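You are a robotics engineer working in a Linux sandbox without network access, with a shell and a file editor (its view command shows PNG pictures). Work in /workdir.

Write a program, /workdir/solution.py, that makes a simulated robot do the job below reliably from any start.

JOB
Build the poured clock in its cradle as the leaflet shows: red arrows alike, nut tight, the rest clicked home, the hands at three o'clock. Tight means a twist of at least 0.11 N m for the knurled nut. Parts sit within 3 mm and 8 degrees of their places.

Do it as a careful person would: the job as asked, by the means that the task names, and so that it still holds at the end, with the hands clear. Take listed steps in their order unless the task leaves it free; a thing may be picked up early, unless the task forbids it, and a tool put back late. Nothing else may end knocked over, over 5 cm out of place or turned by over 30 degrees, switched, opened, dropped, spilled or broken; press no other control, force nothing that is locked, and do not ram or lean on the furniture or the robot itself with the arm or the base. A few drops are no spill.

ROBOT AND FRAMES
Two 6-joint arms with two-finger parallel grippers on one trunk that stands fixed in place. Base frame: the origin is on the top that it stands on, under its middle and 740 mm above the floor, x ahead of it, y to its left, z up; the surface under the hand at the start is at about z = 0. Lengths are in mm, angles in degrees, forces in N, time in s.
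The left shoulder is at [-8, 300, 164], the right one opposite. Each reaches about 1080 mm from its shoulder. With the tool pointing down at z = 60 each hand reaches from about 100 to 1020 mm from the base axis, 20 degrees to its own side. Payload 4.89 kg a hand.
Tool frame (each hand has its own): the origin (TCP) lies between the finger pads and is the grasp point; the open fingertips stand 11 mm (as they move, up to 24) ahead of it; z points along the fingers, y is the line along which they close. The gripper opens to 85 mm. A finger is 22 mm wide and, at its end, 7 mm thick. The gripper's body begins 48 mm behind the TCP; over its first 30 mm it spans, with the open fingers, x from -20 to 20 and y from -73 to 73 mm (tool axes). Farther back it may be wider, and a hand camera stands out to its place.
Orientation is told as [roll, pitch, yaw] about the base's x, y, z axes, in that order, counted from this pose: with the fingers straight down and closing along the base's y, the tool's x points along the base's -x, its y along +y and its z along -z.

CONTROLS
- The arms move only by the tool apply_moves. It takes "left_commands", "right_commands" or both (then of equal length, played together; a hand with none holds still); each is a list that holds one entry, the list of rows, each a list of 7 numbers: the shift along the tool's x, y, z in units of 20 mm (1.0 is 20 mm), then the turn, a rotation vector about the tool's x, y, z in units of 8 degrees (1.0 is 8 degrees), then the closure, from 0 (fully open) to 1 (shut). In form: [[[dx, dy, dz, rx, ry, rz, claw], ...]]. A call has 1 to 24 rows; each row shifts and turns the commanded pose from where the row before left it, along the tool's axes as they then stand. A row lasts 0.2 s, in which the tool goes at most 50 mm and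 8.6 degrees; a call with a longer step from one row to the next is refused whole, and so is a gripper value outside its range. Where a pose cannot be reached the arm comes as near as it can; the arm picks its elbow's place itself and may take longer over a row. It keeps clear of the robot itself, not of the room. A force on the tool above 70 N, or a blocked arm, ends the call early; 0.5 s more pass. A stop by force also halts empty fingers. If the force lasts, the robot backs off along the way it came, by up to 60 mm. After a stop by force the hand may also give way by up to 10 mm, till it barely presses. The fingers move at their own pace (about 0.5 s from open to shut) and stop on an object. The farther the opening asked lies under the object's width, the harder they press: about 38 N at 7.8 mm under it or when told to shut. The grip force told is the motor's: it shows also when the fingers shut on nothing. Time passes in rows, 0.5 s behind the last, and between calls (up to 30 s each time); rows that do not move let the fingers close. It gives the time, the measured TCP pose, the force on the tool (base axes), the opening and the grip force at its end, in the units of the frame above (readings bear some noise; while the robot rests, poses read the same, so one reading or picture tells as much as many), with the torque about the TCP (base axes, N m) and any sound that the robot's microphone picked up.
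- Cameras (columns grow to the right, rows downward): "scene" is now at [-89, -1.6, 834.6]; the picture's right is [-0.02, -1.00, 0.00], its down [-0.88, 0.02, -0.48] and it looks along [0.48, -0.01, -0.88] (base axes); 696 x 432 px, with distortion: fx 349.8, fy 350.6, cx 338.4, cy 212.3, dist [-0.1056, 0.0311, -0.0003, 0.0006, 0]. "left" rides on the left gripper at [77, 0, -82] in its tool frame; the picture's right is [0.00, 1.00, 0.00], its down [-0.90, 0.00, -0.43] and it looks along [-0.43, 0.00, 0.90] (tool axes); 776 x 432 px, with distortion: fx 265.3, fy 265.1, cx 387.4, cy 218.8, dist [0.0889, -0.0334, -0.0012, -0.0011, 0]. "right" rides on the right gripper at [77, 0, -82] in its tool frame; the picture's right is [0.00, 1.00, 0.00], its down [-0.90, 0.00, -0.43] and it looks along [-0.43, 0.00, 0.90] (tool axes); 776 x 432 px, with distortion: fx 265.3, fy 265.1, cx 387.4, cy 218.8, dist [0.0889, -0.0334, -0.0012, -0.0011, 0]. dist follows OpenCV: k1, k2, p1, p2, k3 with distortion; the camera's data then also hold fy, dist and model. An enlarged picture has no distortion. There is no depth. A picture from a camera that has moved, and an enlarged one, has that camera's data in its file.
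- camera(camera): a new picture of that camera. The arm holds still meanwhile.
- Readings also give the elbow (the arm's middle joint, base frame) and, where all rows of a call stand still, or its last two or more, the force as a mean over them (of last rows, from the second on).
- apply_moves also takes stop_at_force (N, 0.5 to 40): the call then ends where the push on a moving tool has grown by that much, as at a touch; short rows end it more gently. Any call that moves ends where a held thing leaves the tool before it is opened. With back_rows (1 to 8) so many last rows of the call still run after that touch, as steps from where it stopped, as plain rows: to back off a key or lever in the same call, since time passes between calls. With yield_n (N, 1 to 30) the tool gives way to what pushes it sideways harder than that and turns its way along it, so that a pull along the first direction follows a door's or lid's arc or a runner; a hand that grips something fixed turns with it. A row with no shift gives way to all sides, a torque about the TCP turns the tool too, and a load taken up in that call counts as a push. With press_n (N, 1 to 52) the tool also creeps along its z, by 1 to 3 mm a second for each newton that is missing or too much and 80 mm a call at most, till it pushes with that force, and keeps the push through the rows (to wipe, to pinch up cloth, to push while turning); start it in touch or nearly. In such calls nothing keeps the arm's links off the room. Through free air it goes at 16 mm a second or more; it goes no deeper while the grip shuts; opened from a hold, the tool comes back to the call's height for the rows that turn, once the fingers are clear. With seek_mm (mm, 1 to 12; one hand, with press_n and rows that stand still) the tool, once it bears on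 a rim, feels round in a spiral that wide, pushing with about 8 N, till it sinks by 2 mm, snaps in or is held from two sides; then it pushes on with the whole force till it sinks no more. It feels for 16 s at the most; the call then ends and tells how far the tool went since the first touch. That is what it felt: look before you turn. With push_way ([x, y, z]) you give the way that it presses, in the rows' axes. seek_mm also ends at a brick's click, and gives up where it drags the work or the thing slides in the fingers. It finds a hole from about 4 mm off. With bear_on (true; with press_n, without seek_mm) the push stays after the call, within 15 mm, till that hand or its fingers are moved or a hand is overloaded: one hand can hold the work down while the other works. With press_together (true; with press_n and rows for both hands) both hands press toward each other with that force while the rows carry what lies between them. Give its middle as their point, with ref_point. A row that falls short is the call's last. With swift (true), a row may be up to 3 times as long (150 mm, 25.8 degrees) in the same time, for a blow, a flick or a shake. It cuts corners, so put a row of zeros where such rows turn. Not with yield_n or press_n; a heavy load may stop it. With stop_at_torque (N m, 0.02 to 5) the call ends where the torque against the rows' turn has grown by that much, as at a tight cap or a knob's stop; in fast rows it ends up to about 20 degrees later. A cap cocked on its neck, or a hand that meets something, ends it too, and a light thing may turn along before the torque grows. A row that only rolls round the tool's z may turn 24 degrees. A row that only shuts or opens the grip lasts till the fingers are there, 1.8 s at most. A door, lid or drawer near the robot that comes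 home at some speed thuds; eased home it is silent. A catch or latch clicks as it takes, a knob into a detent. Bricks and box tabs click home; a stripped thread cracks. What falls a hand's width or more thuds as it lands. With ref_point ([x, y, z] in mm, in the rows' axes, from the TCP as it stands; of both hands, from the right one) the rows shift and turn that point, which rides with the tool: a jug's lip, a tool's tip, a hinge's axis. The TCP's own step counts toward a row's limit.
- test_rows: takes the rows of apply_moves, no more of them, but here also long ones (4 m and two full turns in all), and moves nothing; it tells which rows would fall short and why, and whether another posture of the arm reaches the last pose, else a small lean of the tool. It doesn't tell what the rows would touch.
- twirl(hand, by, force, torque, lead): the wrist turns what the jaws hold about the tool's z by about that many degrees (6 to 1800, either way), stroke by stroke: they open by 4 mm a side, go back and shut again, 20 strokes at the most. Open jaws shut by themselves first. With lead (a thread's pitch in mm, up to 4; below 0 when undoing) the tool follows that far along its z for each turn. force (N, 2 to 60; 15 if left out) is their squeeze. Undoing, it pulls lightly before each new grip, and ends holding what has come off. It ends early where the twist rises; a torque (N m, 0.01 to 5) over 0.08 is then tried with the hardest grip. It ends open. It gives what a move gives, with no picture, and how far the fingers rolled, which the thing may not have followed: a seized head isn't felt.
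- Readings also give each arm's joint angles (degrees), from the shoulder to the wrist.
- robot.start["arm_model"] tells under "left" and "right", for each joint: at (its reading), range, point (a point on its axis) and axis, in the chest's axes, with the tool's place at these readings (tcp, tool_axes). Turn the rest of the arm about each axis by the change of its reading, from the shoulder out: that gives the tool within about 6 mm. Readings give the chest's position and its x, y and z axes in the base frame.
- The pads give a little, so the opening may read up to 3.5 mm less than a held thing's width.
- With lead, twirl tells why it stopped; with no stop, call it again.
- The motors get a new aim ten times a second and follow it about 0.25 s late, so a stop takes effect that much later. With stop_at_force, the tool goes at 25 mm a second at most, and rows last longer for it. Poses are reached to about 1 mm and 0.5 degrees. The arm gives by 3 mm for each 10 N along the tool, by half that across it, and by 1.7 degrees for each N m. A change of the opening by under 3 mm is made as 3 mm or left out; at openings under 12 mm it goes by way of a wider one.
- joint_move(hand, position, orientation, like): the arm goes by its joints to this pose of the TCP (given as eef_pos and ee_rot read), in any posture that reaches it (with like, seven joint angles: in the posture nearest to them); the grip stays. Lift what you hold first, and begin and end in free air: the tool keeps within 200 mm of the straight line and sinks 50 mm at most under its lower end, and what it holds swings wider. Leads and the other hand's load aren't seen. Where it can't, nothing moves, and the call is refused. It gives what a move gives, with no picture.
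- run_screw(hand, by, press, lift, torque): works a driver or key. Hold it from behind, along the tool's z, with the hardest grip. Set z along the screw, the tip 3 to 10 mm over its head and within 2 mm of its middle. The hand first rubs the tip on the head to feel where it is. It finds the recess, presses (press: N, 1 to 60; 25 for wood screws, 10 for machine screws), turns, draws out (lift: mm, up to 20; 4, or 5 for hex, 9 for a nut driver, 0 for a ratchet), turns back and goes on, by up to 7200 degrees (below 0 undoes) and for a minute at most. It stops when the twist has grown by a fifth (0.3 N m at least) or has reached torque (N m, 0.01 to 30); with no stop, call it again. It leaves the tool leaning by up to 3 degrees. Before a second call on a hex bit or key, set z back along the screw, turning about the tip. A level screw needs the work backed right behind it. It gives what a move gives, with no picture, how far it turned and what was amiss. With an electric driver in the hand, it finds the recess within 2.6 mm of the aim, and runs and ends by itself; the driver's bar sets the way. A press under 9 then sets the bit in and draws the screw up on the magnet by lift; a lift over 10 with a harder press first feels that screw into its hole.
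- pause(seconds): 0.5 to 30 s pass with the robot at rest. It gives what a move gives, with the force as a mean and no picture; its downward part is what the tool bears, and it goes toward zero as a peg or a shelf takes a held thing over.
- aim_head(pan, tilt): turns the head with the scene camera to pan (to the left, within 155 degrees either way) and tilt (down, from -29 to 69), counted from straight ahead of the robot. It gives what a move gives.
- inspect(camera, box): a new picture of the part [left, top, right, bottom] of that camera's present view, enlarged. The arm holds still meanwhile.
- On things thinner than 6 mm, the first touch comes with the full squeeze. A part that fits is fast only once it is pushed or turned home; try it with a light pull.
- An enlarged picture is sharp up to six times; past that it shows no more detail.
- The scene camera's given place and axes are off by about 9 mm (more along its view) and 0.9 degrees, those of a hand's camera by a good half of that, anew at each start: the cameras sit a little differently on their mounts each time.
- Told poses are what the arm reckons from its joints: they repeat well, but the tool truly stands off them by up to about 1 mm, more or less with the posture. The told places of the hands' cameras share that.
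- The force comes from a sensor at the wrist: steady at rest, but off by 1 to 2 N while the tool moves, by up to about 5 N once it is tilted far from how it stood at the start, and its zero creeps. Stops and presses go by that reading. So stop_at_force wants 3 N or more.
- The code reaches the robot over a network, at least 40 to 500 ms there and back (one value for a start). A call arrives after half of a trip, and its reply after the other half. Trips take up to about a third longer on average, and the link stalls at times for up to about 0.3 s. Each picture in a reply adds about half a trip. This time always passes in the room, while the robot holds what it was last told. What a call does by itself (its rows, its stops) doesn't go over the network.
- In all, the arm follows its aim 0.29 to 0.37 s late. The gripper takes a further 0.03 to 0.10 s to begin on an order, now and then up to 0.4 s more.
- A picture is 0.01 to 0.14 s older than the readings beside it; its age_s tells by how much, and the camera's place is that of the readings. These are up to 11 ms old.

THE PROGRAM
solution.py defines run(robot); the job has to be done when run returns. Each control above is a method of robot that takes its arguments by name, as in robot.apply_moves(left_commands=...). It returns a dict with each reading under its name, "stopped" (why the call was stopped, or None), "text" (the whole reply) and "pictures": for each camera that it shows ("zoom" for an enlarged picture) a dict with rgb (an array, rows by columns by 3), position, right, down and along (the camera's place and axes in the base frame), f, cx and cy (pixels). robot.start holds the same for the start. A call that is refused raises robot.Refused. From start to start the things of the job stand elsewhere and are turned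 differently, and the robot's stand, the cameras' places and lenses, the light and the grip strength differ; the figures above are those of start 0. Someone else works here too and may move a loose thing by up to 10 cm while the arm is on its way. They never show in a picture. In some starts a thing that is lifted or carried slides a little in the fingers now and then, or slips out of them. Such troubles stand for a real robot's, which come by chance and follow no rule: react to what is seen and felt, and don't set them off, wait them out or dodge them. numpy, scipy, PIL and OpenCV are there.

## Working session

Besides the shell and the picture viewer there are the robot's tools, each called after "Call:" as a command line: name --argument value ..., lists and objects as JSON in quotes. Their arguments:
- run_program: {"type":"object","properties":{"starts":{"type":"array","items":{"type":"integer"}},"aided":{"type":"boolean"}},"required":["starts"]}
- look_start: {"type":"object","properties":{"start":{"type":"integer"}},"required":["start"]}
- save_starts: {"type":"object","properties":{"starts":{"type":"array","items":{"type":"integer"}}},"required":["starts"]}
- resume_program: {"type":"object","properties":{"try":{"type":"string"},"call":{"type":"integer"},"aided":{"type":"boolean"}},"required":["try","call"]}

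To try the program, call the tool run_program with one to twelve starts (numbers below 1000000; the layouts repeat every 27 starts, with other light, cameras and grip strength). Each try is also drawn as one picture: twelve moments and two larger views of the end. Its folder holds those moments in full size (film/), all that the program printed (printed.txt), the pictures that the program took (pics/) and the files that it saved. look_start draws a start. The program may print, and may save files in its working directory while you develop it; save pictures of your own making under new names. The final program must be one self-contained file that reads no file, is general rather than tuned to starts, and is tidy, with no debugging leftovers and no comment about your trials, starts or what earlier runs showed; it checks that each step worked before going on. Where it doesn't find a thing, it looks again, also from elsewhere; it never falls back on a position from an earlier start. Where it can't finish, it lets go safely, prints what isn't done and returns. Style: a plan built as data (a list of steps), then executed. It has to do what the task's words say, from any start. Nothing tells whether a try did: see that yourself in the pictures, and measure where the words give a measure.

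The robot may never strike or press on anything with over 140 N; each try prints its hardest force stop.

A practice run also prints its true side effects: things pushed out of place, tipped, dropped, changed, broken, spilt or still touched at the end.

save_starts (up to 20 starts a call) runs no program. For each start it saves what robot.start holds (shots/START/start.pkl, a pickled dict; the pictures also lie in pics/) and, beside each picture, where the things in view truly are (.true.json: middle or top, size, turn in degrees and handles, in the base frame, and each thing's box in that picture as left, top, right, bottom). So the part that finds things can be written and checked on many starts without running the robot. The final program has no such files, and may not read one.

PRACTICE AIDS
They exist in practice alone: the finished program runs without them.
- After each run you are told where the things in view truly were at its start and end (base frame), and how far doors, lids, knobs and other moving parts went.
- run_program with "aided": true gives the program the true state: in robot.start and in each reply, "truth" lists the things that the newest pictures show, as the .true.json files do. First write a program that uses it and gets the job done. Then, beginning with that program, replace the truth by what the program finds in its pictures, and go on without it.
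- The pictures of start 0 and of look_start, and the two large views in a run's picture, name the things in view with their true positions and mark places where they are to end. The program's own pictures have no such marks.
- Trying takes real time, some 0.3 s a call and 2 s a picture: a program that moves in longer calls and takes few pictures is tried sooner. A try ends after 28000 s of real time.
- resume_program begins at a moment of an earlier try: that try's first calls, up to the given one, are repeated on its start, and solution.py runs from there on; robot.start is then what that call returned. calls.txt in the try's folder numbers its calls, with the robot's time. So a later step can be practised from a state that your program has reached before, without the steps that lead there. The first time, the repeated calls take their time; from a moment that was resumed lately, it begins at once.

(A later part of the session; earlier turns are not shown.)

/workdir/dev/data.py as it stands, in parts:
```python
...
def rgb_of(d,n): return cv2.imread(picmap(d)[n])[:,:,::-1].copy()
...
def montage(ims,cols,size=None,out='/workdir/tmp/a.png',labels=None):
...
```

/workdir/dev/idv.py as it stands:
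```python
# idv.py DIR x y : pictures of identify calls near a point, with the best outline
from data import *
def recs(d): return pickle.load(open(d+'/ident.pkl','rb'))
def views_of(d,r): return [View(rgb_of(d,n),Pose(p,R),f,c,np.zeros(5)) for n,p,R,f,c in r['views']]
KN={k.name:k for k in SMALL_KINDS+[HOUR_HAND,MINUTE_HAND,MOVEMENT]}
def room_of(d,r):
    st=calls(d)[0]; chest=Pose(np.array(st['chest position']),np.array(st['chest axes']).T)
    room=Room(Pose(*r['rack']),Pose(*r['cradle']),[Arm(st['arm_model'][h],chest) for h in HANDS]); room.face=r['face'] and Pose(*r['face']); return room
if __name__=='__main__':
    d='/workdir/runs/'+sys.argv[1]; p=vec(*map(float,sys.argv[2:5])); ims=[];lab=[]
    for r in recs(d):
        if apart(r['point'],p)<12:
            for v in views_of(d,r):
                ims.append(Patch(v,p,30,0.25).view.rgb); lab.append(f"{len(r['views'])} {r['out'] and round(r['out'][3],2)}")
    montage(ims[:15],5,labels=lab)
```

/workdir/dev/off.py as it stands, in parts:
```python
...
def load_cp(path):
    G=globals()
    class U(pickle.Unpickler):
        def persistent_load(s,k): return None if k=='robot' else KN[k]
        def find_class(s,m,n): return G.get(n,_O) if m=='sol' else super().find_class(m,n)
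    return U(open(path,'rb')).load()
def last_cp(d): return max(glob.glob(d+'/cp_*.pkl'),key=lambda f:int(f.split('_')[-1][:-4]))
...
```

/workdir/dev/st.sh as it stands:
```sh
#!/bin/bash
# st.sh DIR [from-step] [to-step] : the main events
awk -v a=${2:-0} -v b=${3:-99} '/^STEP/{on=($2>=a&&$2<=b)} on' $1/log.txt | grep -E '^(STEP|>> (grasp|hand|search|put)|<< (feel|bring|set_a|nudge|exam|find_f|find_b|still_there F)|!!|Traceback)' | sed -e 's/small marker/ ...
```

```bash
cd /workdir && awk '/^STEP 21/{on=1} on' runs/044_start119/log.txt | head -44 | cut -c1-210; cat dev/see.py | head -30; ls runs/044_start112/pics
```

```text
STEP 21 1303 click the hour hand on, pointing at three real3817 cpu532
>> examine hour hand [410.5 -79.5 15.3] t0 b-90 fit0.49
1304 test_ t=  every row is in reach
1305 apply t=2648.1  L24 p[343.5 758.1 478.6] r[-0.3 -0.3 -0.3] F[0.8 -0.2 0.1] g0.0/32 
1306 apply t=2651.4  L13 p[-124.9 820.5 547.7] r[-0.1 -0.3 -0.3] F[0.7 0.5 -0.1] g0.0/32 
1307 test_ t=  every row is in reach
1308 apply t=2657.2  R24 p[444.4 -504.7 348.9] r[-0.2 -0.1 39.3] F[1.0 0.6 -1.1] g16.0/0 
1309 apply t=2661.9  R20 p[387.0 -130.7 146.5] r[-0.3 0.2 -180.0] F[1.0 0.1 -0.5] g16.0/0 
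1310 inspe t= {'camera': 'right'} 
1311 apply t=2663.7  R5 p[386.8 -30.9 147.0] r[-0.2 0.2 180.0] F[0.4 0.9 -0.3] g16.0/0 
1312 inspe t= {'camera': 'right'} 
ID 2 hour hand 0.57 [410.1 -79.8 17.3] tilt2 7.7s
1313 inspe t= {'camera': 'right'} 
<< examine hour hand [410.1 -79.8 17.3] t2 b-91 fit0.57 33s
1314 test_ t=  every row is in reach
1315 apply t=2677.1  R16 p[411.3 -66.6 86.7] r[-0.2 -0.4 89.3] F[0.4 0.6 -1.0] g24.8/0 
1316 apply t=2678.4  R3 p[410.3 -65.2 85.7] r[-0.2 0.1 89.3] F[1.1 0.4 -0.6] g24.8/0 
1317 apply t=2679.7  R3 p[410.5 -64.2 85.7] r[-0.2 0.1 89.3] F[1.0 0.3 -0.5] g24.8/0 
>> still_there 
1318 inspe t= {'camera': 'right'} 
<< still_there True 1s
>> grasp right hour hand [410.1 -79.8 17.3] t2 b-91 fit0.57 w16.0 gap25 skew0.0 lean0 held[-1.1 0.0 25.5] at[410.3 -64.8 40.0]
1319 apply t=2682.6 {'stop_at_force': 4.0} R9 p[410.4 -64.3 39.6] r[-0.2 0.1 89.3] F[0.1 0.8 -0.5] g24.8/0 
1320 apply t=2683.7  R1 p[410.3 -64.5 42.0] r[0.4 0.1 89.3] F[-0.9 0.2 3.4] g0.0/30 
1321 apply t=2685.2  R1 p[410.3 -64.5 42.1] r[0.4 0.1 89.3] F[0.5 0.5 -0.1] g24.8/0 
1322 apply t=2686.9  R5 p[410.6 -64.3 85.2] r[0.2 0.1 89.3] F[-0.2 0.6 -0.9] g24.8/0 
!! click the hour hand on, pointing at three: the fingers did not get hold of the hour hand
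1323 test_ t=  every row is in reach
1324 apply t=2692.5  R24 p[280.4 -800.5 510.5] r[0.2 0.2 -0.2] F[1.2 1.1 -0.7] g24.8/0 
1325 apply t=2695.6  R11 p[-125.3 -817.5 550.6] r[0.0 0.0 -0.1] F[1.3 0.2 -0.7] g24.8/0 
>> examine hour hand [410.1 -79.8 17.3] t2 b-91 fit0.57
1326 test_ t=  every row is in reach
1327 apply t=2702.2  R24 p[442.7 -423.2 324.3] r[-0.1 0.2 9.4] F[0.1 0.5 0.0] g24.8/0 
1328 apply t=2705.5  R13 p[406.7 -23.2 147.2] r[0.3 0.1 29.7] F[0.7 1.0 -0.5] g24.8/0 
1329 inspe t= {'camera': 'right'} 
1330 apply t=2707.3  R5 p[457.1 -110.2 147.5] r[0.3 0.1 29.7] F[0.6 0.1 -1.0] g24.8/0 
1331 inspe t= {'camera': 'right'} 
ID 2 hour hand 0.52 [414.5 -80.9 17.3] tilt3 7.2s
1332 inspe t= {'camera': 'right'} 
1333 inspe t= {'camera': 'right'} 
ID 1 [359.7 5.4 8.0] 0.1s
1334 inspe t= {'camera': 'right'} 
ID 1 [377.7 6.6 8.0] 0.1s
1335 inspe t= {'camera': 'right'} 
# see.py RUN:x,y,z[,half[,count]] ... : best last pictures of points -> tmp/a.png
from off import *
def views_near(d,p,after=0):
    corr=load_cp(last_cp(d))[0].rig.correction; out=[]; blank=rgb_of(d,max(picmap(d)))
    for c in calls(d)[1]:
        if c[1]=='inspect' and c[0]>after and c[2]['camera']!='scene':
            q=dict(c[3]['pictures']['zoom']); q['rgb']=blank; v=View.of(q).mounted(corr[c[2]['camera']])
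            if v.shows(p+circle(15,4)).all(): out.append((c[0],v.focal[0]/norm(p-v.camera.p)))
    return out,corr
def last_drop(d):
    n=k=0
    for l in open(d+'/log.txt'):
        if l[0].isdigit(): n=int(l.split()[0])
        if l.startswith('!!') and ('DROP' in l or 'slipped' in l): k=n
    return k
if __name__=='__main__':
    ims=[];lab=[]
    for a in sys.argv[1:]:
        run,q=a.split(':'); q=[float(x) for x in q.split(',')]; p=vec(*q[:3]); half=(q[3:]+[45])[0]; cnt=int((q[4:]+[2])[0]); d='/workdir/runs/'+run
        L,corr=views_near(d,p,last_drop(d)); print(run,len(L),[(n,round(float(s),1)) for n,s in L[:12]])
        for n,s in sorted(L,key=lambda a:-a[1])[:cnt]:
            ims.append(Patch(view_at(d,n,corr),p,half,half/150).view.rgb); lab.append(f'{run[4:]} n{n}')
    montage(ims,4,labels=lab)
000_left.json
000_left.png
000_right.json
000_right.png
000_scene.json
000_scene.png
009_scene.json
009_scene.png
010_zoom.json
010_zoom.png
```

```bash
cd /workdir && cat > tmp/x.py <<'E'
from off import *
d='/workdir/runs/044_start119'
corr=load_cp(last_cp(d))[0].rig.correction
ims=[];lab=[]
for n in (1310,1312,1313,1318,1329,1332):
    ims.append(cv2.resize(rgb_of(d,n),(520,290))); lab.append(str(n))
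montage(ims,2,labels=lab)
E
dev/py ../tmp/x.py; cat dev/off.py
```

```text
# offline planner harness
from data import *
import time
KN={k.name:k for k in SMALL_KINDS+POINTERS+[MOVEMENT]}
class _O:
    def __setstate__(s,d): s.__dict__.update(d)
def load_cp(path):
    G=globals()
    class U(pickle.Unpickler):
        def persistent_load(s,k): return None if k=='robot' else KN[k]
        def find_class(s,m,n): return G.get(n,_O) if m=='sol' else super().find_class(m,n)
    return U(open(path,'rb')).load()
def last_cp(d): return max(glob.glob(d+'/cp_*.pkl'),key=lambda f:int(f.split('_')[-1][:-4]))
def rebuilt(d,path=None):
    b=load_cp(path or last_cp(d))[0]
    class R: start=calls(d)[0]
    rig=Rig(R); room=Room(b.room.rack,b.room.cradle,rig.arms.values()); room.face=b.room.face; room.things=b.room.things
    rig.aim={h:rig.lay_by[h][-1] for h in HANDS}
    return rig,room,Planner(rig,room),b
def fresh(path):
    """checkpoint with a room rebuilt by the current source"""
    b=load_cp(path if path.endswith('.pkl') else last_cp(path))[0]; o=b.room; rig=b.rig
    room=Room(o.rack,o.cradle,rig.arms.values())
    for k in ('face','things','fitted','leaflet','drying_block'): setattr(room,k,getattr(o,k))
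    rig.aim={h:rig.lay_by[h][-1] for h in HANDS}; rig.tall=room.tall
    return rig,room,Planner(rig,room),b
class StubRobot:
    class Refused(Exception): pass
    def test_rows(s,**k): return {'text':'ok'}
```

View /workdir/tmp/a.png

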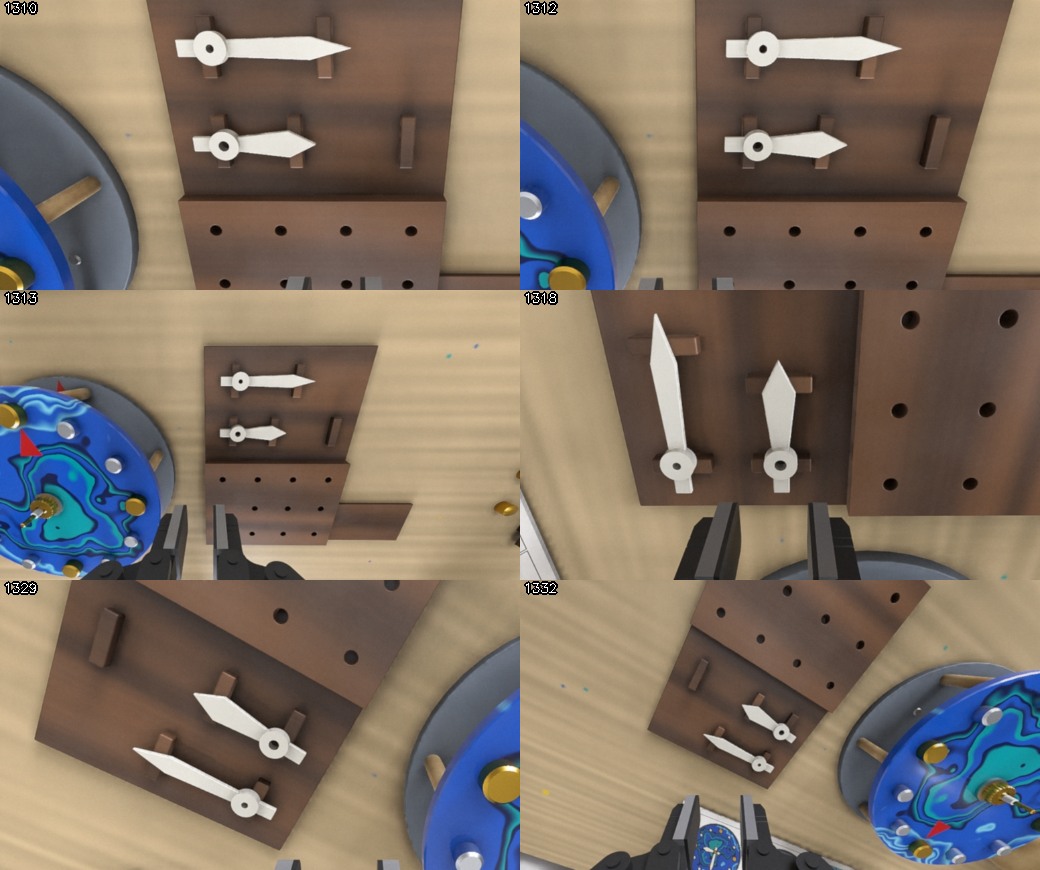

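View /workdir/runs/044_start112/pics/010_zoom.png

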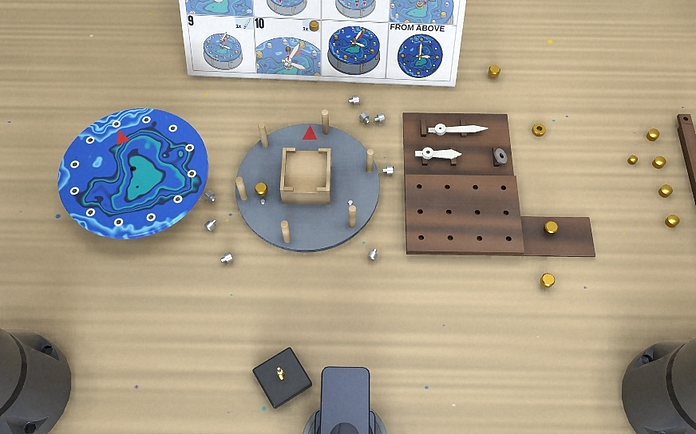

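```bash
cd /workdir && for d in runs/044_start*; do echo $d $(W=170 dev/st.sh $d 21 22 | grep -E '^ex (hour|minute)' | head -3 | cut -c4-60); done; for d in runs/035_start{81,84,85,87}; do echo $d $(W=170 dev/st.sh $d 21 22 | grep -E '^ex (hour|minute)' | head -3 | cut -c4-60); done; cat src/33_outline.py; cat dev/ov.py
```

```text
runs/044_start108 hour hand [366.1 -184.1 16.3] t3 b-94 fit0.45 50s minute hand [410.4 -190.0 15.9] t1 b-90 fit0.82 26s
runs/044_start109 hour hand [410.8 -80.7 15.0] t3 b-91 fit0.53 39s minute hand [461.2 -93.2 15.4] t4 b-88 fit0.80 29s
runs/044_start110 hour hand [416.6 -136.7 16.7] t2 b-90 fit0.66 29s hour hand [416.6 -136.8 17.1] t2 b-89 fit0.79 22s minute hand [454.1 -142.1 16.8] t5 b-86 fit0.76 23s
runs/044_start111 hour hand [364.2 -134.5 16.5] t1 b-85 fit0.75 49s hour hand [364.3 -134.5 16.1] t1 b-85 fit0.75 45s minute hand [401.2 -163.2 16.1] t10 b89 fit0.85 33s
runs/044_start112
runs/044_start113 hour hand [410.8 -229.9 16.0] t3 b-91 fit0.57 28s minute hand [454.6 -245.3 16.6] t1 b-89 fit0.84 23s
runs/044_start114 hour hand [360.0 -129.6 17.0] t2 b-90 fit0.51 38s minute hand [410.3 -139.4 15.6] t1 b-90 fit0.85 31s
runs/044_start115 hour hand [410.1 -180.0 16.8] t3 b-91 fit0.53 45s minute hand [460.0 -189.8 16.5] t1 b-90 fit0.85 37s
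runs/044_start116 hour hand [406.1 -84.2 15.9] t3 b-84 fit0.55 27s minute hand [460.2 -89.4 15.5] t1 b-90 fit0.83 30s
runs/044_start117 hour hand [400.2 -187.8 16.5] t0 b-91 fit0.65 42s minute hand [460.1 -189.8 16.1] t1 b-90 fit0.83 18s
runs/044_start118 hour hand [410.9 -179.8 18.2] t1 b-91 fit0.54 37s hour hand [410.5 -179.9 16.2] t2 b-89 fit0.49 31s minute hand [460.2 -189.5 16.3] t1 b-90 fit0.84 20s
runs/044_start119 hour hand [410.1 -79.8 17.3] t2 b-91 fit0.57 33s hour hand [414.5 -80.9 17.3] t3 b-94 fit0.52 27s hour hand [418.0 -80.8 17.1] t2 b-94 fit0.51 25s
runs/035_start81 hour hand [365.7 -184.2 15.6] t3 b-94 fit0.51 10s minute hand [410.3 -190.2 15.8] t2 b-90 fit0.81 7s
runs/035_start84 hour hand [364.3 -134.3 15.7] t1 b-86 fit0.72 19s hour hand [364.3 -134.5 15.9] t1 b-86 fit0.72 10s minute hand [401.3 -163.0 15.4] t10 b99 fit0.83 16s
runs/035_start85 hour hand [410.0 -130.0 15.9] t2 b-91 fit0.67 20s minute hand [453.7 -160.7 15.5] t9 b88 fit0.76 17s
runs/035_start87 hour hand [360.2 -129.7 15.8] t1 b-90 fit0.49 18s minute hand [410.2 -139.8 15.1] t2 b-90 fit0.83 15s
class Patch:
    """The part of a picture round a point, redrawn at a set scale (mm a pixel), with the edges in it."""

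    def __init__(self, view, point, reach, scale):
        along = unit(point - view.camera.p)
        right = unit(np.cross(view.camera.R[:, 1], along))
        axes = np.stack([right, np.cross(along, right), along], 1)
        half = int(reach / scale)
        x, y = np.meshgrid(*[np.arange(-half, half + 1) * scale] * 2)
        points = Pose(point, axes).to_base(np.stack([x, y, 0 * x], -1))
        focal = norm(point - view.camera.p) / scale
        self.view = View(view.sample(points), Pose(view.camera.p, axes), vec(focal, focal), vec(half, half), np.zeros(5))
        self.scale, self.seen = scale, view.shows(points)
        tones = tones_of(self.view.rgb)
        dy, dx = np.gradient(tones, axis=(0, 1))
        self.tensor = np.stack([dx * dx, dx * dy, dy * dy], -1).sum(2) * self.seen[..., None]
        self.floor = 0.012 + 2.5 * np.sqrt(np.median(self.tensor[..., 0] + self.tensor[..., 2]))
        radius = np.hypot(x, y) / reach
        arrow = cv2.dilate(np.uint8(tones[..., 2] > 0.85), np.ones((3, 3))) > 0
        tones[arrow] = np.median(tones[radius > 0.85], 0)
        self.gold = float(np.mean(tones[radius * reach < 10, 1] > 0.85))
        self.figure = self.unlike_ground(tones, radius)

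    @staticmethod
    def unlike_ground(tones, radius):
        """From 0 to 1: how much each pixel differs from the colours round the patch's rim, shade apart."""
        ground = tones[radius > 0.85]
        change = tones[:, :, None] - ground[::len(ground) // 80]
        change[..., 0] = np.maximum(change[..., 0], 0) + np.maximum(-change[..., 0] - 0.4, 0)
        distance = np.sqrt(np.partition(np.einsum("...i,...i", change, change), 3, axis=-1)[..., 3])
        return np.clip(distance / max(0.8 * np.percentile(distance[radius < 0.6], 85), 0.08), 0, 1).astype(np.float32)

    @staticmethod
    def at(image, pixels):
        pixels = pixels.astype(np.float32)
        return cv2.remap(image, pixels[..., 0], pixels[..., 1], cv2.INTER_LINEAR)

    def edge(self, pixels, normals):
        """How strong an edge runs across the normals at these pixels."""
        xx, xy, yy = np.moveaxis(self.at(self.tensor, pixels), -1, 0)
        x, y = normals[:, 0, None], normals[:, 1, None]
        across = np.maximum(xx * x * x + 2 * xy * x * y + yy * y * y, 0)
        return np.maximum(np.sqrt(across) - 1.2 * np.sqrt(np.maximum(xx + yy - across, 0)), 0)

    def contrast(self, pixels, normals):
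        """From -1 to 1: whether the figure lies inside these pixels and the ground outside."""
        step = normals[:, None] * (0.35 / self.scale + 1.5)
        return self.at(self.figure, pixels - step) - self.at(self.figure, pixels + step)

    def support(self, pixels, normals, outer):
        """Up to 1: how well the picture bears out an edge at these pixels."""
        edge = self.edge(pixels, normals)
        edge = edge / (edge + self.floor)
        return np.where(outer[:, None], 0.6 * edge + 0.4 * self.contrast(pixels, normals), edge)


def outline(kind, pose, view, spacing):
    """The edges that a camera sees of a part: points in its frame, normals in the picture, which are its outline."""
    hulls, points, normals = [], [], []
    for piece in kind.pieces:
        pixels = view.project(pose.to_base(piece)).astype(np.float32)
        order = cv2.convexHull(pixels, returnPoints=False)[:, 0]
        corners, sides = pixels[order], np.roll(pixels[order], -1, 0) - pixels[order]
        lengths = np.linalg.norm(sides, axis=1) + 1e-6
        outward = sides[:, ::-1] * [1, -1] / lengths[:, None]
        ends = np.cumsum(lengths)
        at = np.arange(spacing / 2, ends[-1], spacing)
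        side = np.searchsorted(ends, at)
        share = ((ends[side] - at) / lengths[side])[:, None]
        hulls.append((outward, (outward * corners).sum(1)))
        points.append(piece[order][side] * share + piece[np.roll(order, -1)][side] * (1 - share))
        normals.append(outward[side])
    for i in range(len(points)):
        pixels = view.project(pose.to_base(points[i]))
        bare = np.ones(len(pixels), bool)
        for outward, limit in hulls[:i] + hulls[i + 1:]:
            bare &= (pixels @ outward.T - limit).max(1) > 0.8
        points[i], normals[i] = points[i][bare], normals[i][bare]
    outer = sum(map(len, points))
    for radius, z, facing in kind.rims:
        if facing * unit(pose.to_local(view.camera.p))[2] > 0.35:
            size = radius * view.focal[0] / norm(pose.p - view.camera.p)
            ring = circle(radius, max(8, int(4 * size / spacing))) + z * UP
            pixels = view.project(pose.to_base(ring))
            sides = np.roll(pixels, -1, 0) - np.roll(pixels, 1, 0)
            points.append(ring)
            normals.append(sides[:, ::-1] * [1, -1] / np.linalg.norm(sides, axis=1, keepdims=True))
    return np.concatenate(points), np.concatenate(normals), np.arange(sum(map(len, points))) < outer


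def resting(kind, tilt, yaw, spot):
    """The pose of a part that is tilted about its x, points to yaw and has its middle over a spot of a surface."""
    axes = turn(UP, yaw) @ turn(heading(0), tilt)
    middle = axes @ kind.middle
    return Pose(spot - at_height(middle, (kind.points @ axes.T)[:, 2].min()), axes)


def yaws_of(kind, tilt):
    if tilt % 180:
        return range(0, 360, 15)
    return range(0, 360 // kind.symmetry, 4) if kind.symmetry else [0]


def slide_to_fit(kind, pose, patch, reach):
    """Slides a part over its surface to where its outline fits a patch best; gives the fit and the pose."""
    points, normals, outer = outline(kind, pose, patch.view, 4.0)
    steps = np.arange(-int(reach / patch.scale), int(reach / patch.scale) + 1, 1.5)
    shifts = np.stack(np.meshgrid(steps, steps), -1).reshape(-1, 2)
    scores = patch.support(patch.view.project(pose.to_base(points))[:, None] + shifts, normals, outer).mean(0)
    middle, camera = pose.to_base(kind.middle), patch.view.camera
    aside = camera.R[:, :2] @ shifts[scores.argmax()] * camera.to_local(middle)[2] / patch.view.focal[0]
    return scores.max(), pose.shifted(patch.view.on_level(middle + aside, middle[2]) - middle)


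def refine(kind, pose, patches, slack):
    """Draws a part's outline onto the edges of the patches; slack tells how far (mm, degrees) the pose may be off."""
    middle = pose.to_base(kind.middle)

    def moved(x):
        return pose.turned(Rotation.from_rotvec(x[3:], degrees=True).as_matrix(), middle).shifted(x[:3])

    x = np.zeros(6)
    for reach in (5.0, 3.5, 2.5):
        terms, steps = [], np.arange(-reach, reach + 0.1, 0.5)
        for patch in patches:
            points, normals, outer = outline(kind, moved(x), patch.view, 3.0)
            pixels = patch.view.project(moved(x).to_base(points))
            across = pixels[:, None] + normals[:, None] * steps[:, None]
            strength = patch.edge(across, normals)
            strength[outer] *= np.clip(patch.contrast(across, normals)[outer], 0, 1) + 0.1
            weight = (strength * np.exp(-0.5 * (steps / reach) ** 2)) ** 6 + 1e-30
            best = strength.max(1)
            terms.append((patch.view, points, normals, pixels + normals * (weight @ steps / weight.sum(1))[:, None],
                          best / (best + patch.floor)))

        def misfit(x):
            now = moved(x)
            edges = np.concatenate([((view.project(now.to_base(points)) - goals) * normals).sum(1) * trust
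                                    for view, points, normals, goals, trust in terms])
            return np.concatenate([np.sign(edges) * np.sqrt(0.3 * np.log1p((edges / 0.7) ** 2)), x / slack])

        x = least_squares(misfit, x, max_nfev=6, x_scale=[1, 1, 1, 5, 5, 5]).x
    return fit_of(kind, moved(x), patches), moved(x)


def fit_of(kind, pose, patches):
    scores = []
    for patch in patches:
        points, normals, outer = outline(kind, pose, patch.view, 3.0)
        pixels = patch.view.project(pose.to_base(points))[:, None] + normals[:, None] * vec(-0.7, 0, 0.7)[:, None]
        scores.append(patch.support(pixels, normals, outer).max(1).mean())
    return float(np.mean(scores))


# overlays of identify results
from idv import *
ims=[];lab=[]
def overlay(v,k,pose,half,label):
    P=Patch(v,pose.to_base(k.middle),half,half/150.); im=np.clip(P.view.rgb,0,255).astype(np.uint8)
    for u in P.view.project(pose.to_base(outline(k,pose,P.view,8)[0])): cv2.circle(im,tuple(int(round(x)) for x in u),1,(255,0,255),-1)
    ims.append(im); lab.append(label)
def show(run,test,half,n=2):
    d='/workdir/runs/'+run; c=0
    for i,r in enumerate(recs(d)):
        if r['out'] and c<n and test(Thing(KN[r['out'][0]],Pose(*r['out'][1:3]),r['out'][3],len(r['views'])>1)):
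            for v in views_of(d,r): c+=1; overlay(v,KN[r['out'][0]],Pose(*r['out'][1:3]),half,f"{run[4:]}/{i} {r['out'][0]} {r['out'][3]:.2f}")
```

```bash
cd /workdir && cat src/32_fit.py src/34_find.py
```

```text
# ---------------------------------------------------------------- measuring in pictures

def shades(rgb):
    """Logarithmic brightness, so that contrast does not depend on the light."""
    return np.log(np.asarray(rgb, np.float32) + 6.0)


def light(rgb):
    """Brightness in proportion to the light, in which blur leaves an edge where it is."""
    return (np.asarray(rgb, np.float32) / 255) ** 2


def tones_of(rgb):
    """Brightness, yellowness and redness, weighted so that a step in each tells about as much."""
    red, green, blue = np.moveaxis(np.log(cv2.GaussianBlur(np.asarray(rgb, np.float32), (0, 0), 0.9) + 25), -1, 0)
    return np.stack([0.3 * (green + blue), 1.5 * (red - blue), 1.5 * (red - green)], -1)


def disc_mean(image, radius, hole=0.0):
    reach = np.arange(-np.ceil(radius), np.ceil(radius) + 1)
    distance = np.hypot(*np.meshgrid(reach, reach))
    kernel = np.clip(radius + 0.5 - distance, 0, 1) * (np.clip(distance - hole + 0.5, 0, 1) if hole else 1)
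    return cv2.filter2D(image, -1, (kernel / kernel.sum()).astype(np.float32), borderType=cv2.BORDER_REPLICATE)


def round_edges(plan, image, radius):
    """For each place, how much of a circle round it gets brighter outwards (1 all of it, -1 the reverse)."""
    image = cv2.GaussianBlur(image, (0, 0), 0.8)
    slopes = np.gradient(image / plan.step)
    length = np.hypot(*slopes) + 0.04
    reach = np.arange(-np.ceil(radius / plan.step) - 2, np.ceil(radius / plan.step) + 3)
    offsets = np.meshgrid(reach, reach, indexing="ij")
    distance = np.hypot(*offsets) + 1e-6
    ring = np.clip(1.2 - np.abs(distance - radius / plan.step), 0, 1)
    return plan.seen * sum(cv2.filter2D(slope / length, -1, (ring * offset / distance / ring.sum()).astype(np.float32))
                           for slope, offset in zip(slopes, offsets))


def match_pattern(plan, response, pattern, yaws):
    """The pose at which a pattern of points gathers most of a response, and the mean that it gathers."""
    best = (-np.inf, None)
    for yaw in yaws:
        total = np.zeros_like(response)
        for dx, dy, _ in pattern @ turn(UP, yaw).T / plan.step:
            total += cv2.warpAffine(response, np.float32([[1, 0, -dy], [0, 1, -dx]]), response.shape[::-1])
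        peak = np.unravel_index(total.argmax(), total.shape)
        if total[peak] > best[0]:
            best = (total[peak], Pose(plan.point(*peak), plan.frame.R @ turn(UP, yaw)))
    return best[1], best[0] / len(pattern)


def fit_circle(view, frame, radius, sign, reach, tone=lambda rgb: light(rgb).mean(-1)):
    """Centre and radius of a circular edge in a frame's plane, and the share of it that shows.

    The tone rises outwards where sign is 1 and falls where it is -1.
    """
    rays = circle(1.0, 48) @ frame.R.T
    centre, share = frame.p, 0.0
    for span in (reach, reach / 2):
        steps = np.linspace(radius - span, radius + span, 41)
        points = centre + rays[:, None] * steps[:, None]
        slope = sign * np.diff(cv2.GaussianBlur(tone(view.sample(points)), (0, 0), 1.5, sigmaY=0.6), axis=1)
        peak = slope.max(1, keepdims=True)
        weight = np.clip(slope - 0.6 * peak, 0, None) * (np.abs(np.arange(40) - slope.argmax(1)[:, None]) < 7) + 1e-9
        found = weight @ (steps[1:] + steps[:-1]) / 2 / weight.sum(1)
        good = view.shows(points).all(1) & (peak[:, 0] > max(0.2 * np.median(peak), 0))
        if good.sum() < 12:
            return centre, radius, 0.0
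        terms = np.column_stack([rays @ frame.R[:, :2], np.ones(48)])[good]
        fit = least_squares(lambda x: terms @ x - found[good], vec(0, 0, radius), loss="cauchy", f_scale=reach / 12)
        centre, radius, share = centre + frame.R[:, :2] @ fit.x[:2], fit.x[2], np.sum(np.abs(fit.fun) < reach / 6) / 48
    return centre, radius, share


def peak_near(plan, response, point, reach):
    near = np.linalg.norm(plan.points - point, axis=-1) < reach
    return plan.points[np.unravel_index(np.where(near, response, -np.inf).argmax(), response.shape)]


# ---------------------------------------------------------------- finding the fixtures

def rack_in(view, around, half, step):
    """Rough pose of the rack's top from its grid of holes, and the places where the holes show.

    A camera that sits off along its view makes the rack seem higher or lower, so several heights are tried.
    """
    matches = []
    for rise in (0, 9, -9, 18, -18):
        plan = Plan(view, around.shifted(rise * UP), half, step)
        response = round_edges(plan, shades(plan.rgb).mean(-1), RACK_HOLE_RADIUS)
        matches.append((*match_pattern(plan, cv2.dilate(response, np.ones((5, 5))), RACK_HOLES, range(-20, 21, 2)), plan, response))
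        if matches[-1][1] > 0.75:
            break
    rack, score, plan, response = max(matches, key=lambda match: match[1])
    if score < 0.55:
        return None, []
    return rack, [peak_near(plan, response, hole, 7) for hole in rack.to_base(RACK_HOLES)]


def rack_sighting(view, rack):
    """The rack's holes that a picture shows clearly: their places on the rack and in the picture."""
    found, holes = rack_in(view, rack, (85, 105), 0.7)
    if found is None:
        return None
    fits = [fit_circle(view, Pose(hole, found.R), RACK_HOLE_RADIUS, 1, 1.6) for hole in holes]
    clear = [i for i, (_, radius, share) in enumerate(fits) if share > 0.7 and abs(radius - RACK_HOLE_RADIUS) < 0.6]
    if len(clear) < 7:
        return None
    return RACK_HOLES[clear], view.project(np.array([fits[i][0] for i in clear]))


def adjust_mounts(sightings, rack):
    """Solves for how the hand cameras truly sit, and for the rack's pose, from sightings of its holes."""
    def mounts(x):
        return {h: Pose(m[:3], Rotation.from_rotvec(m[3:], degrees=True).as_matrix())
                for h, m in zip(HANDS, x[:12].reshape(2, 6))}

    def misfit(x):
        placed, mount, slack = flat_pose(x[12:15], x[15]), mounts(x), x[16:].reshape(-1, 3)
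        errors = [x[:12] / np.tile([4, 4, 7, 0.45, 0.45, 0.45], 2), [(x[14] - RACK_TOP) / 0.5], x[16:] / 0.3]
        for (hand, view, holes, pixels), shift in zip(sightings, slack):
            errors.append((view.mounted(mount[hand]).project(placed.to_base(holes) + shift) - pixels).ravel() / 0.25)
        return np.concatenate(errors)

    fit = least_squares(misfit, np.r_[np.zeros(12), rack.p, rack.yaw, np.zeros(3 * len(sightings))], loss="soft_l1")
    if np.median(np.abs(fit.fun)) > 1.5:
        raise Trouble("the views of the rack do not agree")
    return mounts(fit.x), flat_pose(fit.x[12:15], fit.x[15])


def redness(rgb):
    tone = shades(rgb)
    return tone[..., 0] - np.maximum(tone[..., 1], tone[..., 2])


def ring_tone(rgb):
    return shades(rgb)[..., 0]


def face_in(view, around, half, step=1.0):
    """Rough pose of the face's top from its ring of sockets, up to a twelfth of a turn."""
    plan = Plan(view, around, half, step)
    tone = ring_tone(plan.rgb)
    response = np.minimum(-round_edges(plan, tone, RING_RADIUS), round_edges(plan, tone, SOCKET_RADIUS) + 0.3)
    face, score = match_pattern(plan, cv2.dilate(np.clip(response, 0, 1), np.ones((3, 3))), SOCKETS, np.arange(-15, 15, 1.5))
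    return face if score > 0.25 else None


def ring_near(view, around):
    """The centre of the white ring round a socket that lies within a few mm of a frame's origin, or None."""
    plan = Plan(view, around, 14, 0.5)
    start = peak_near(plan, -round_edges(plan, ring_tone(plan.rgb), RING_RADIUS), around.p, 6)
    centre, radius, share = fit_circle(view, Pose(start, around.R), RING_RADIUS, -1, 1.3, lambda rgb: light(rgb)[..., 0])
    return centre if share > 0.6 and abs(radius - RING_RADIUS) < 0.5 else None


def face_from_rings(views, face):
    """Refines the face's pose on the white rings that the pictures show; tells how many it used."""
    rings = [(view, socket, ring_near(view, Pose(face.to_base(socket), face.R))) for view, socket in product(views, SOCKETS)]
    seen = [(view, socket, view.project(centre)) for view, socket, centre in rings if centre is not None]
    if len(seen) < 3:
        return face, 0

    def moved(x):
        return Pose(face.p + x[:3], Rotation.from_rotvec(x[3:], degrees=True).as_matrix() @ face.R)

    def misfit(x):
        pose = moved(x)
        slack = vec(50, 50, 0.4, 0.2, 0.2, 50)
        return np.concatenate([x / slack] + [(view.project(pose.to_base(socket)) - pixel) / 0.5 for view, socket, pixel in seen])

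    fit = least_squares(misfit, np.zeros(6), loss="soft_l1")
    return moved(fit.x), len(seen)


def by_arrow(view, face):
    """The face's pose turned so that its x runs along the red arrow, or None if the arrow does not show."""
    inside = vec([50, 0, 0], [54, 0, 0], [58, 0, 0], [62, 0, 0], [50, 4, 0], [50, -4, 0], [54, 3, 0], [54, -3, 0])
    poses = [Pose(face.p, face.R @ turn(UP, angle)) for angle in range(0, 360, 30)]
    points = np.array([pose.to_base(inside) for pose in poses])
    red = np.median(redness(view.sample(points)) * view.shows(points), axis=1)
    order = np.argsort(-red)
    return poses[order[0]] if red[order[0]] > 0.1 and red[order[0]] > red[order[1]] + 0.1 else None
```

```bash
cd /workdir && cat dev/spy.py dev/idv.py | cut -c1-220; grep -n -A6 "^def slack_of" tmp/sol_035.py; grep -n "slack" tmp/sol_035.py | tail -4; sed -n 1,12p dev/data.py | cut -c1-200
```

```text
# ---- records what identify is given, for offline work
_identify=identify; _look=Rig.look; _ID=[]; _RB=[None]
def _spy_look(self,*a,**k):
    v=_look(self,*a,**k); v.n=self.robot.n; _RB[0]=self.robot; return v
Rig.look=_spy_look
def identify(room,views,blob,len_=0):
    t0=_time.time(); t=_identify(room,views,blob,len_)
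    _ID.append(dict(views=[(v.n,v.camera.p,v.camera.R,v.focal,v.centre) for v in views],point=blob.point,kinds=[k.name for k in blob.kinds],yaws=blob.yaws,
        rack=(room.rack.p,room.rack.R),cradle=(room.cradle.p,room.cradle.R),face=room.face and (room.face.p,room.face.R),truth=_RB[0].truth,
        out=t and (t.kind.name,t.pose.p,t.pose.R,t.fit)))
    _pk.dump(_ID,open('ident.pkl','wb'))
    log('ID',len(views),t and f'{t.kind.name} {t.fit:.2f} {_r(t.middle)} tilt{t.tilt:.0f}' or _r(blob.point),f'{_time.time()-t0:.1f}s')
    return t
# idv.py DIR x y : pictures of identify calls near a point, with the best outline
from data import *
def recs(d): return pickle.load(open(d+'/ident.pkl','rb'))
def views_of(d,r): return [View(rgb_of(d,n),Pose(p,R),f,c,np.zeros(5)) for n,p,R,f,c in r['views']]
KN={k.name:k for k in SMALL_KINDS+[HOUR_HAND,MINUTE_HAND,MOVEMENT]}
def room_of(d,r):
    st=calls(d)[0]; chest=Pose(np.array(st['chest position']),np.array(st['chest axes']).T)
    room=Room(Pose(*r['rack']),Pose(*r['cradle']),[Arm(st['arm_model'][h],chest) for h in HANDS]); room.face=r['face'] and Pose(*r['face']); return room
if __name__=='__main__':
    d='/workdir/runs/'+sys.argv[1]; p=vec(*map(float,sys.argv[2:5])); ims=[];lab=[]
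    for r in recs(d):
        if apart(r['point'],p)<12:
            for v in views_of(d,r):
                ims.append(Patch(v,p,30,0.25).view.rgb); lab.append(f"{len(r['views'])} {r['out'] and round(r['out'][3],2)}")
    montage(ims[:15],5,labels=lab)
1230:def slack_of(kind, tilt, views):
1231-    leaning = 8 if tilt % 90 else 4 if kind.symmetry == 1 and views > 1 else 1
1232-    return vec(5, 5, 0.3 if leaning == 1 else 1, leaning, leaning, 30)
1233-
1234-
1235-# ---------------------------------------------------------------- moving and looking
1236-
946:        slack = vec(50, 50, 0.4, 0.2, 0.2, 50)
947:        return np.concatenate([x / slack] + [(view.project(pose.to_base(socket)) - pixel) / 0.5 for view, socket, pixel in seen])
1202:        fit, pose = refine(kind, pose, fine, slack_of(kind, tilt, len(views)))
1230:def slack_of(kind, tilt, views):
import pickle,glob,os,sys
exec(''.join(open(f).read() for f in sorted(glob.glob('/workdir/src/*.py'))))
@lru_cache(None)
def calls(d):
    f=open(d+'/calls.pkl','rb'); start=pickle.load(f); C=[]
    while True:
        try: C.append(pickle.load(f))
        except Exception: return start,C
@lru_cache(None)
def picmap(d):
    ns=[c[0] for c in calls(d)[1] if isinstance(c[3],dict) and c[3]['pictures']]
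    fs=sorted([f for f in glob.glob(d+'/pics/*.png') if '/000_' not in f],key=lambda f:int(os.path.basename(f).split('_')[0]))
```

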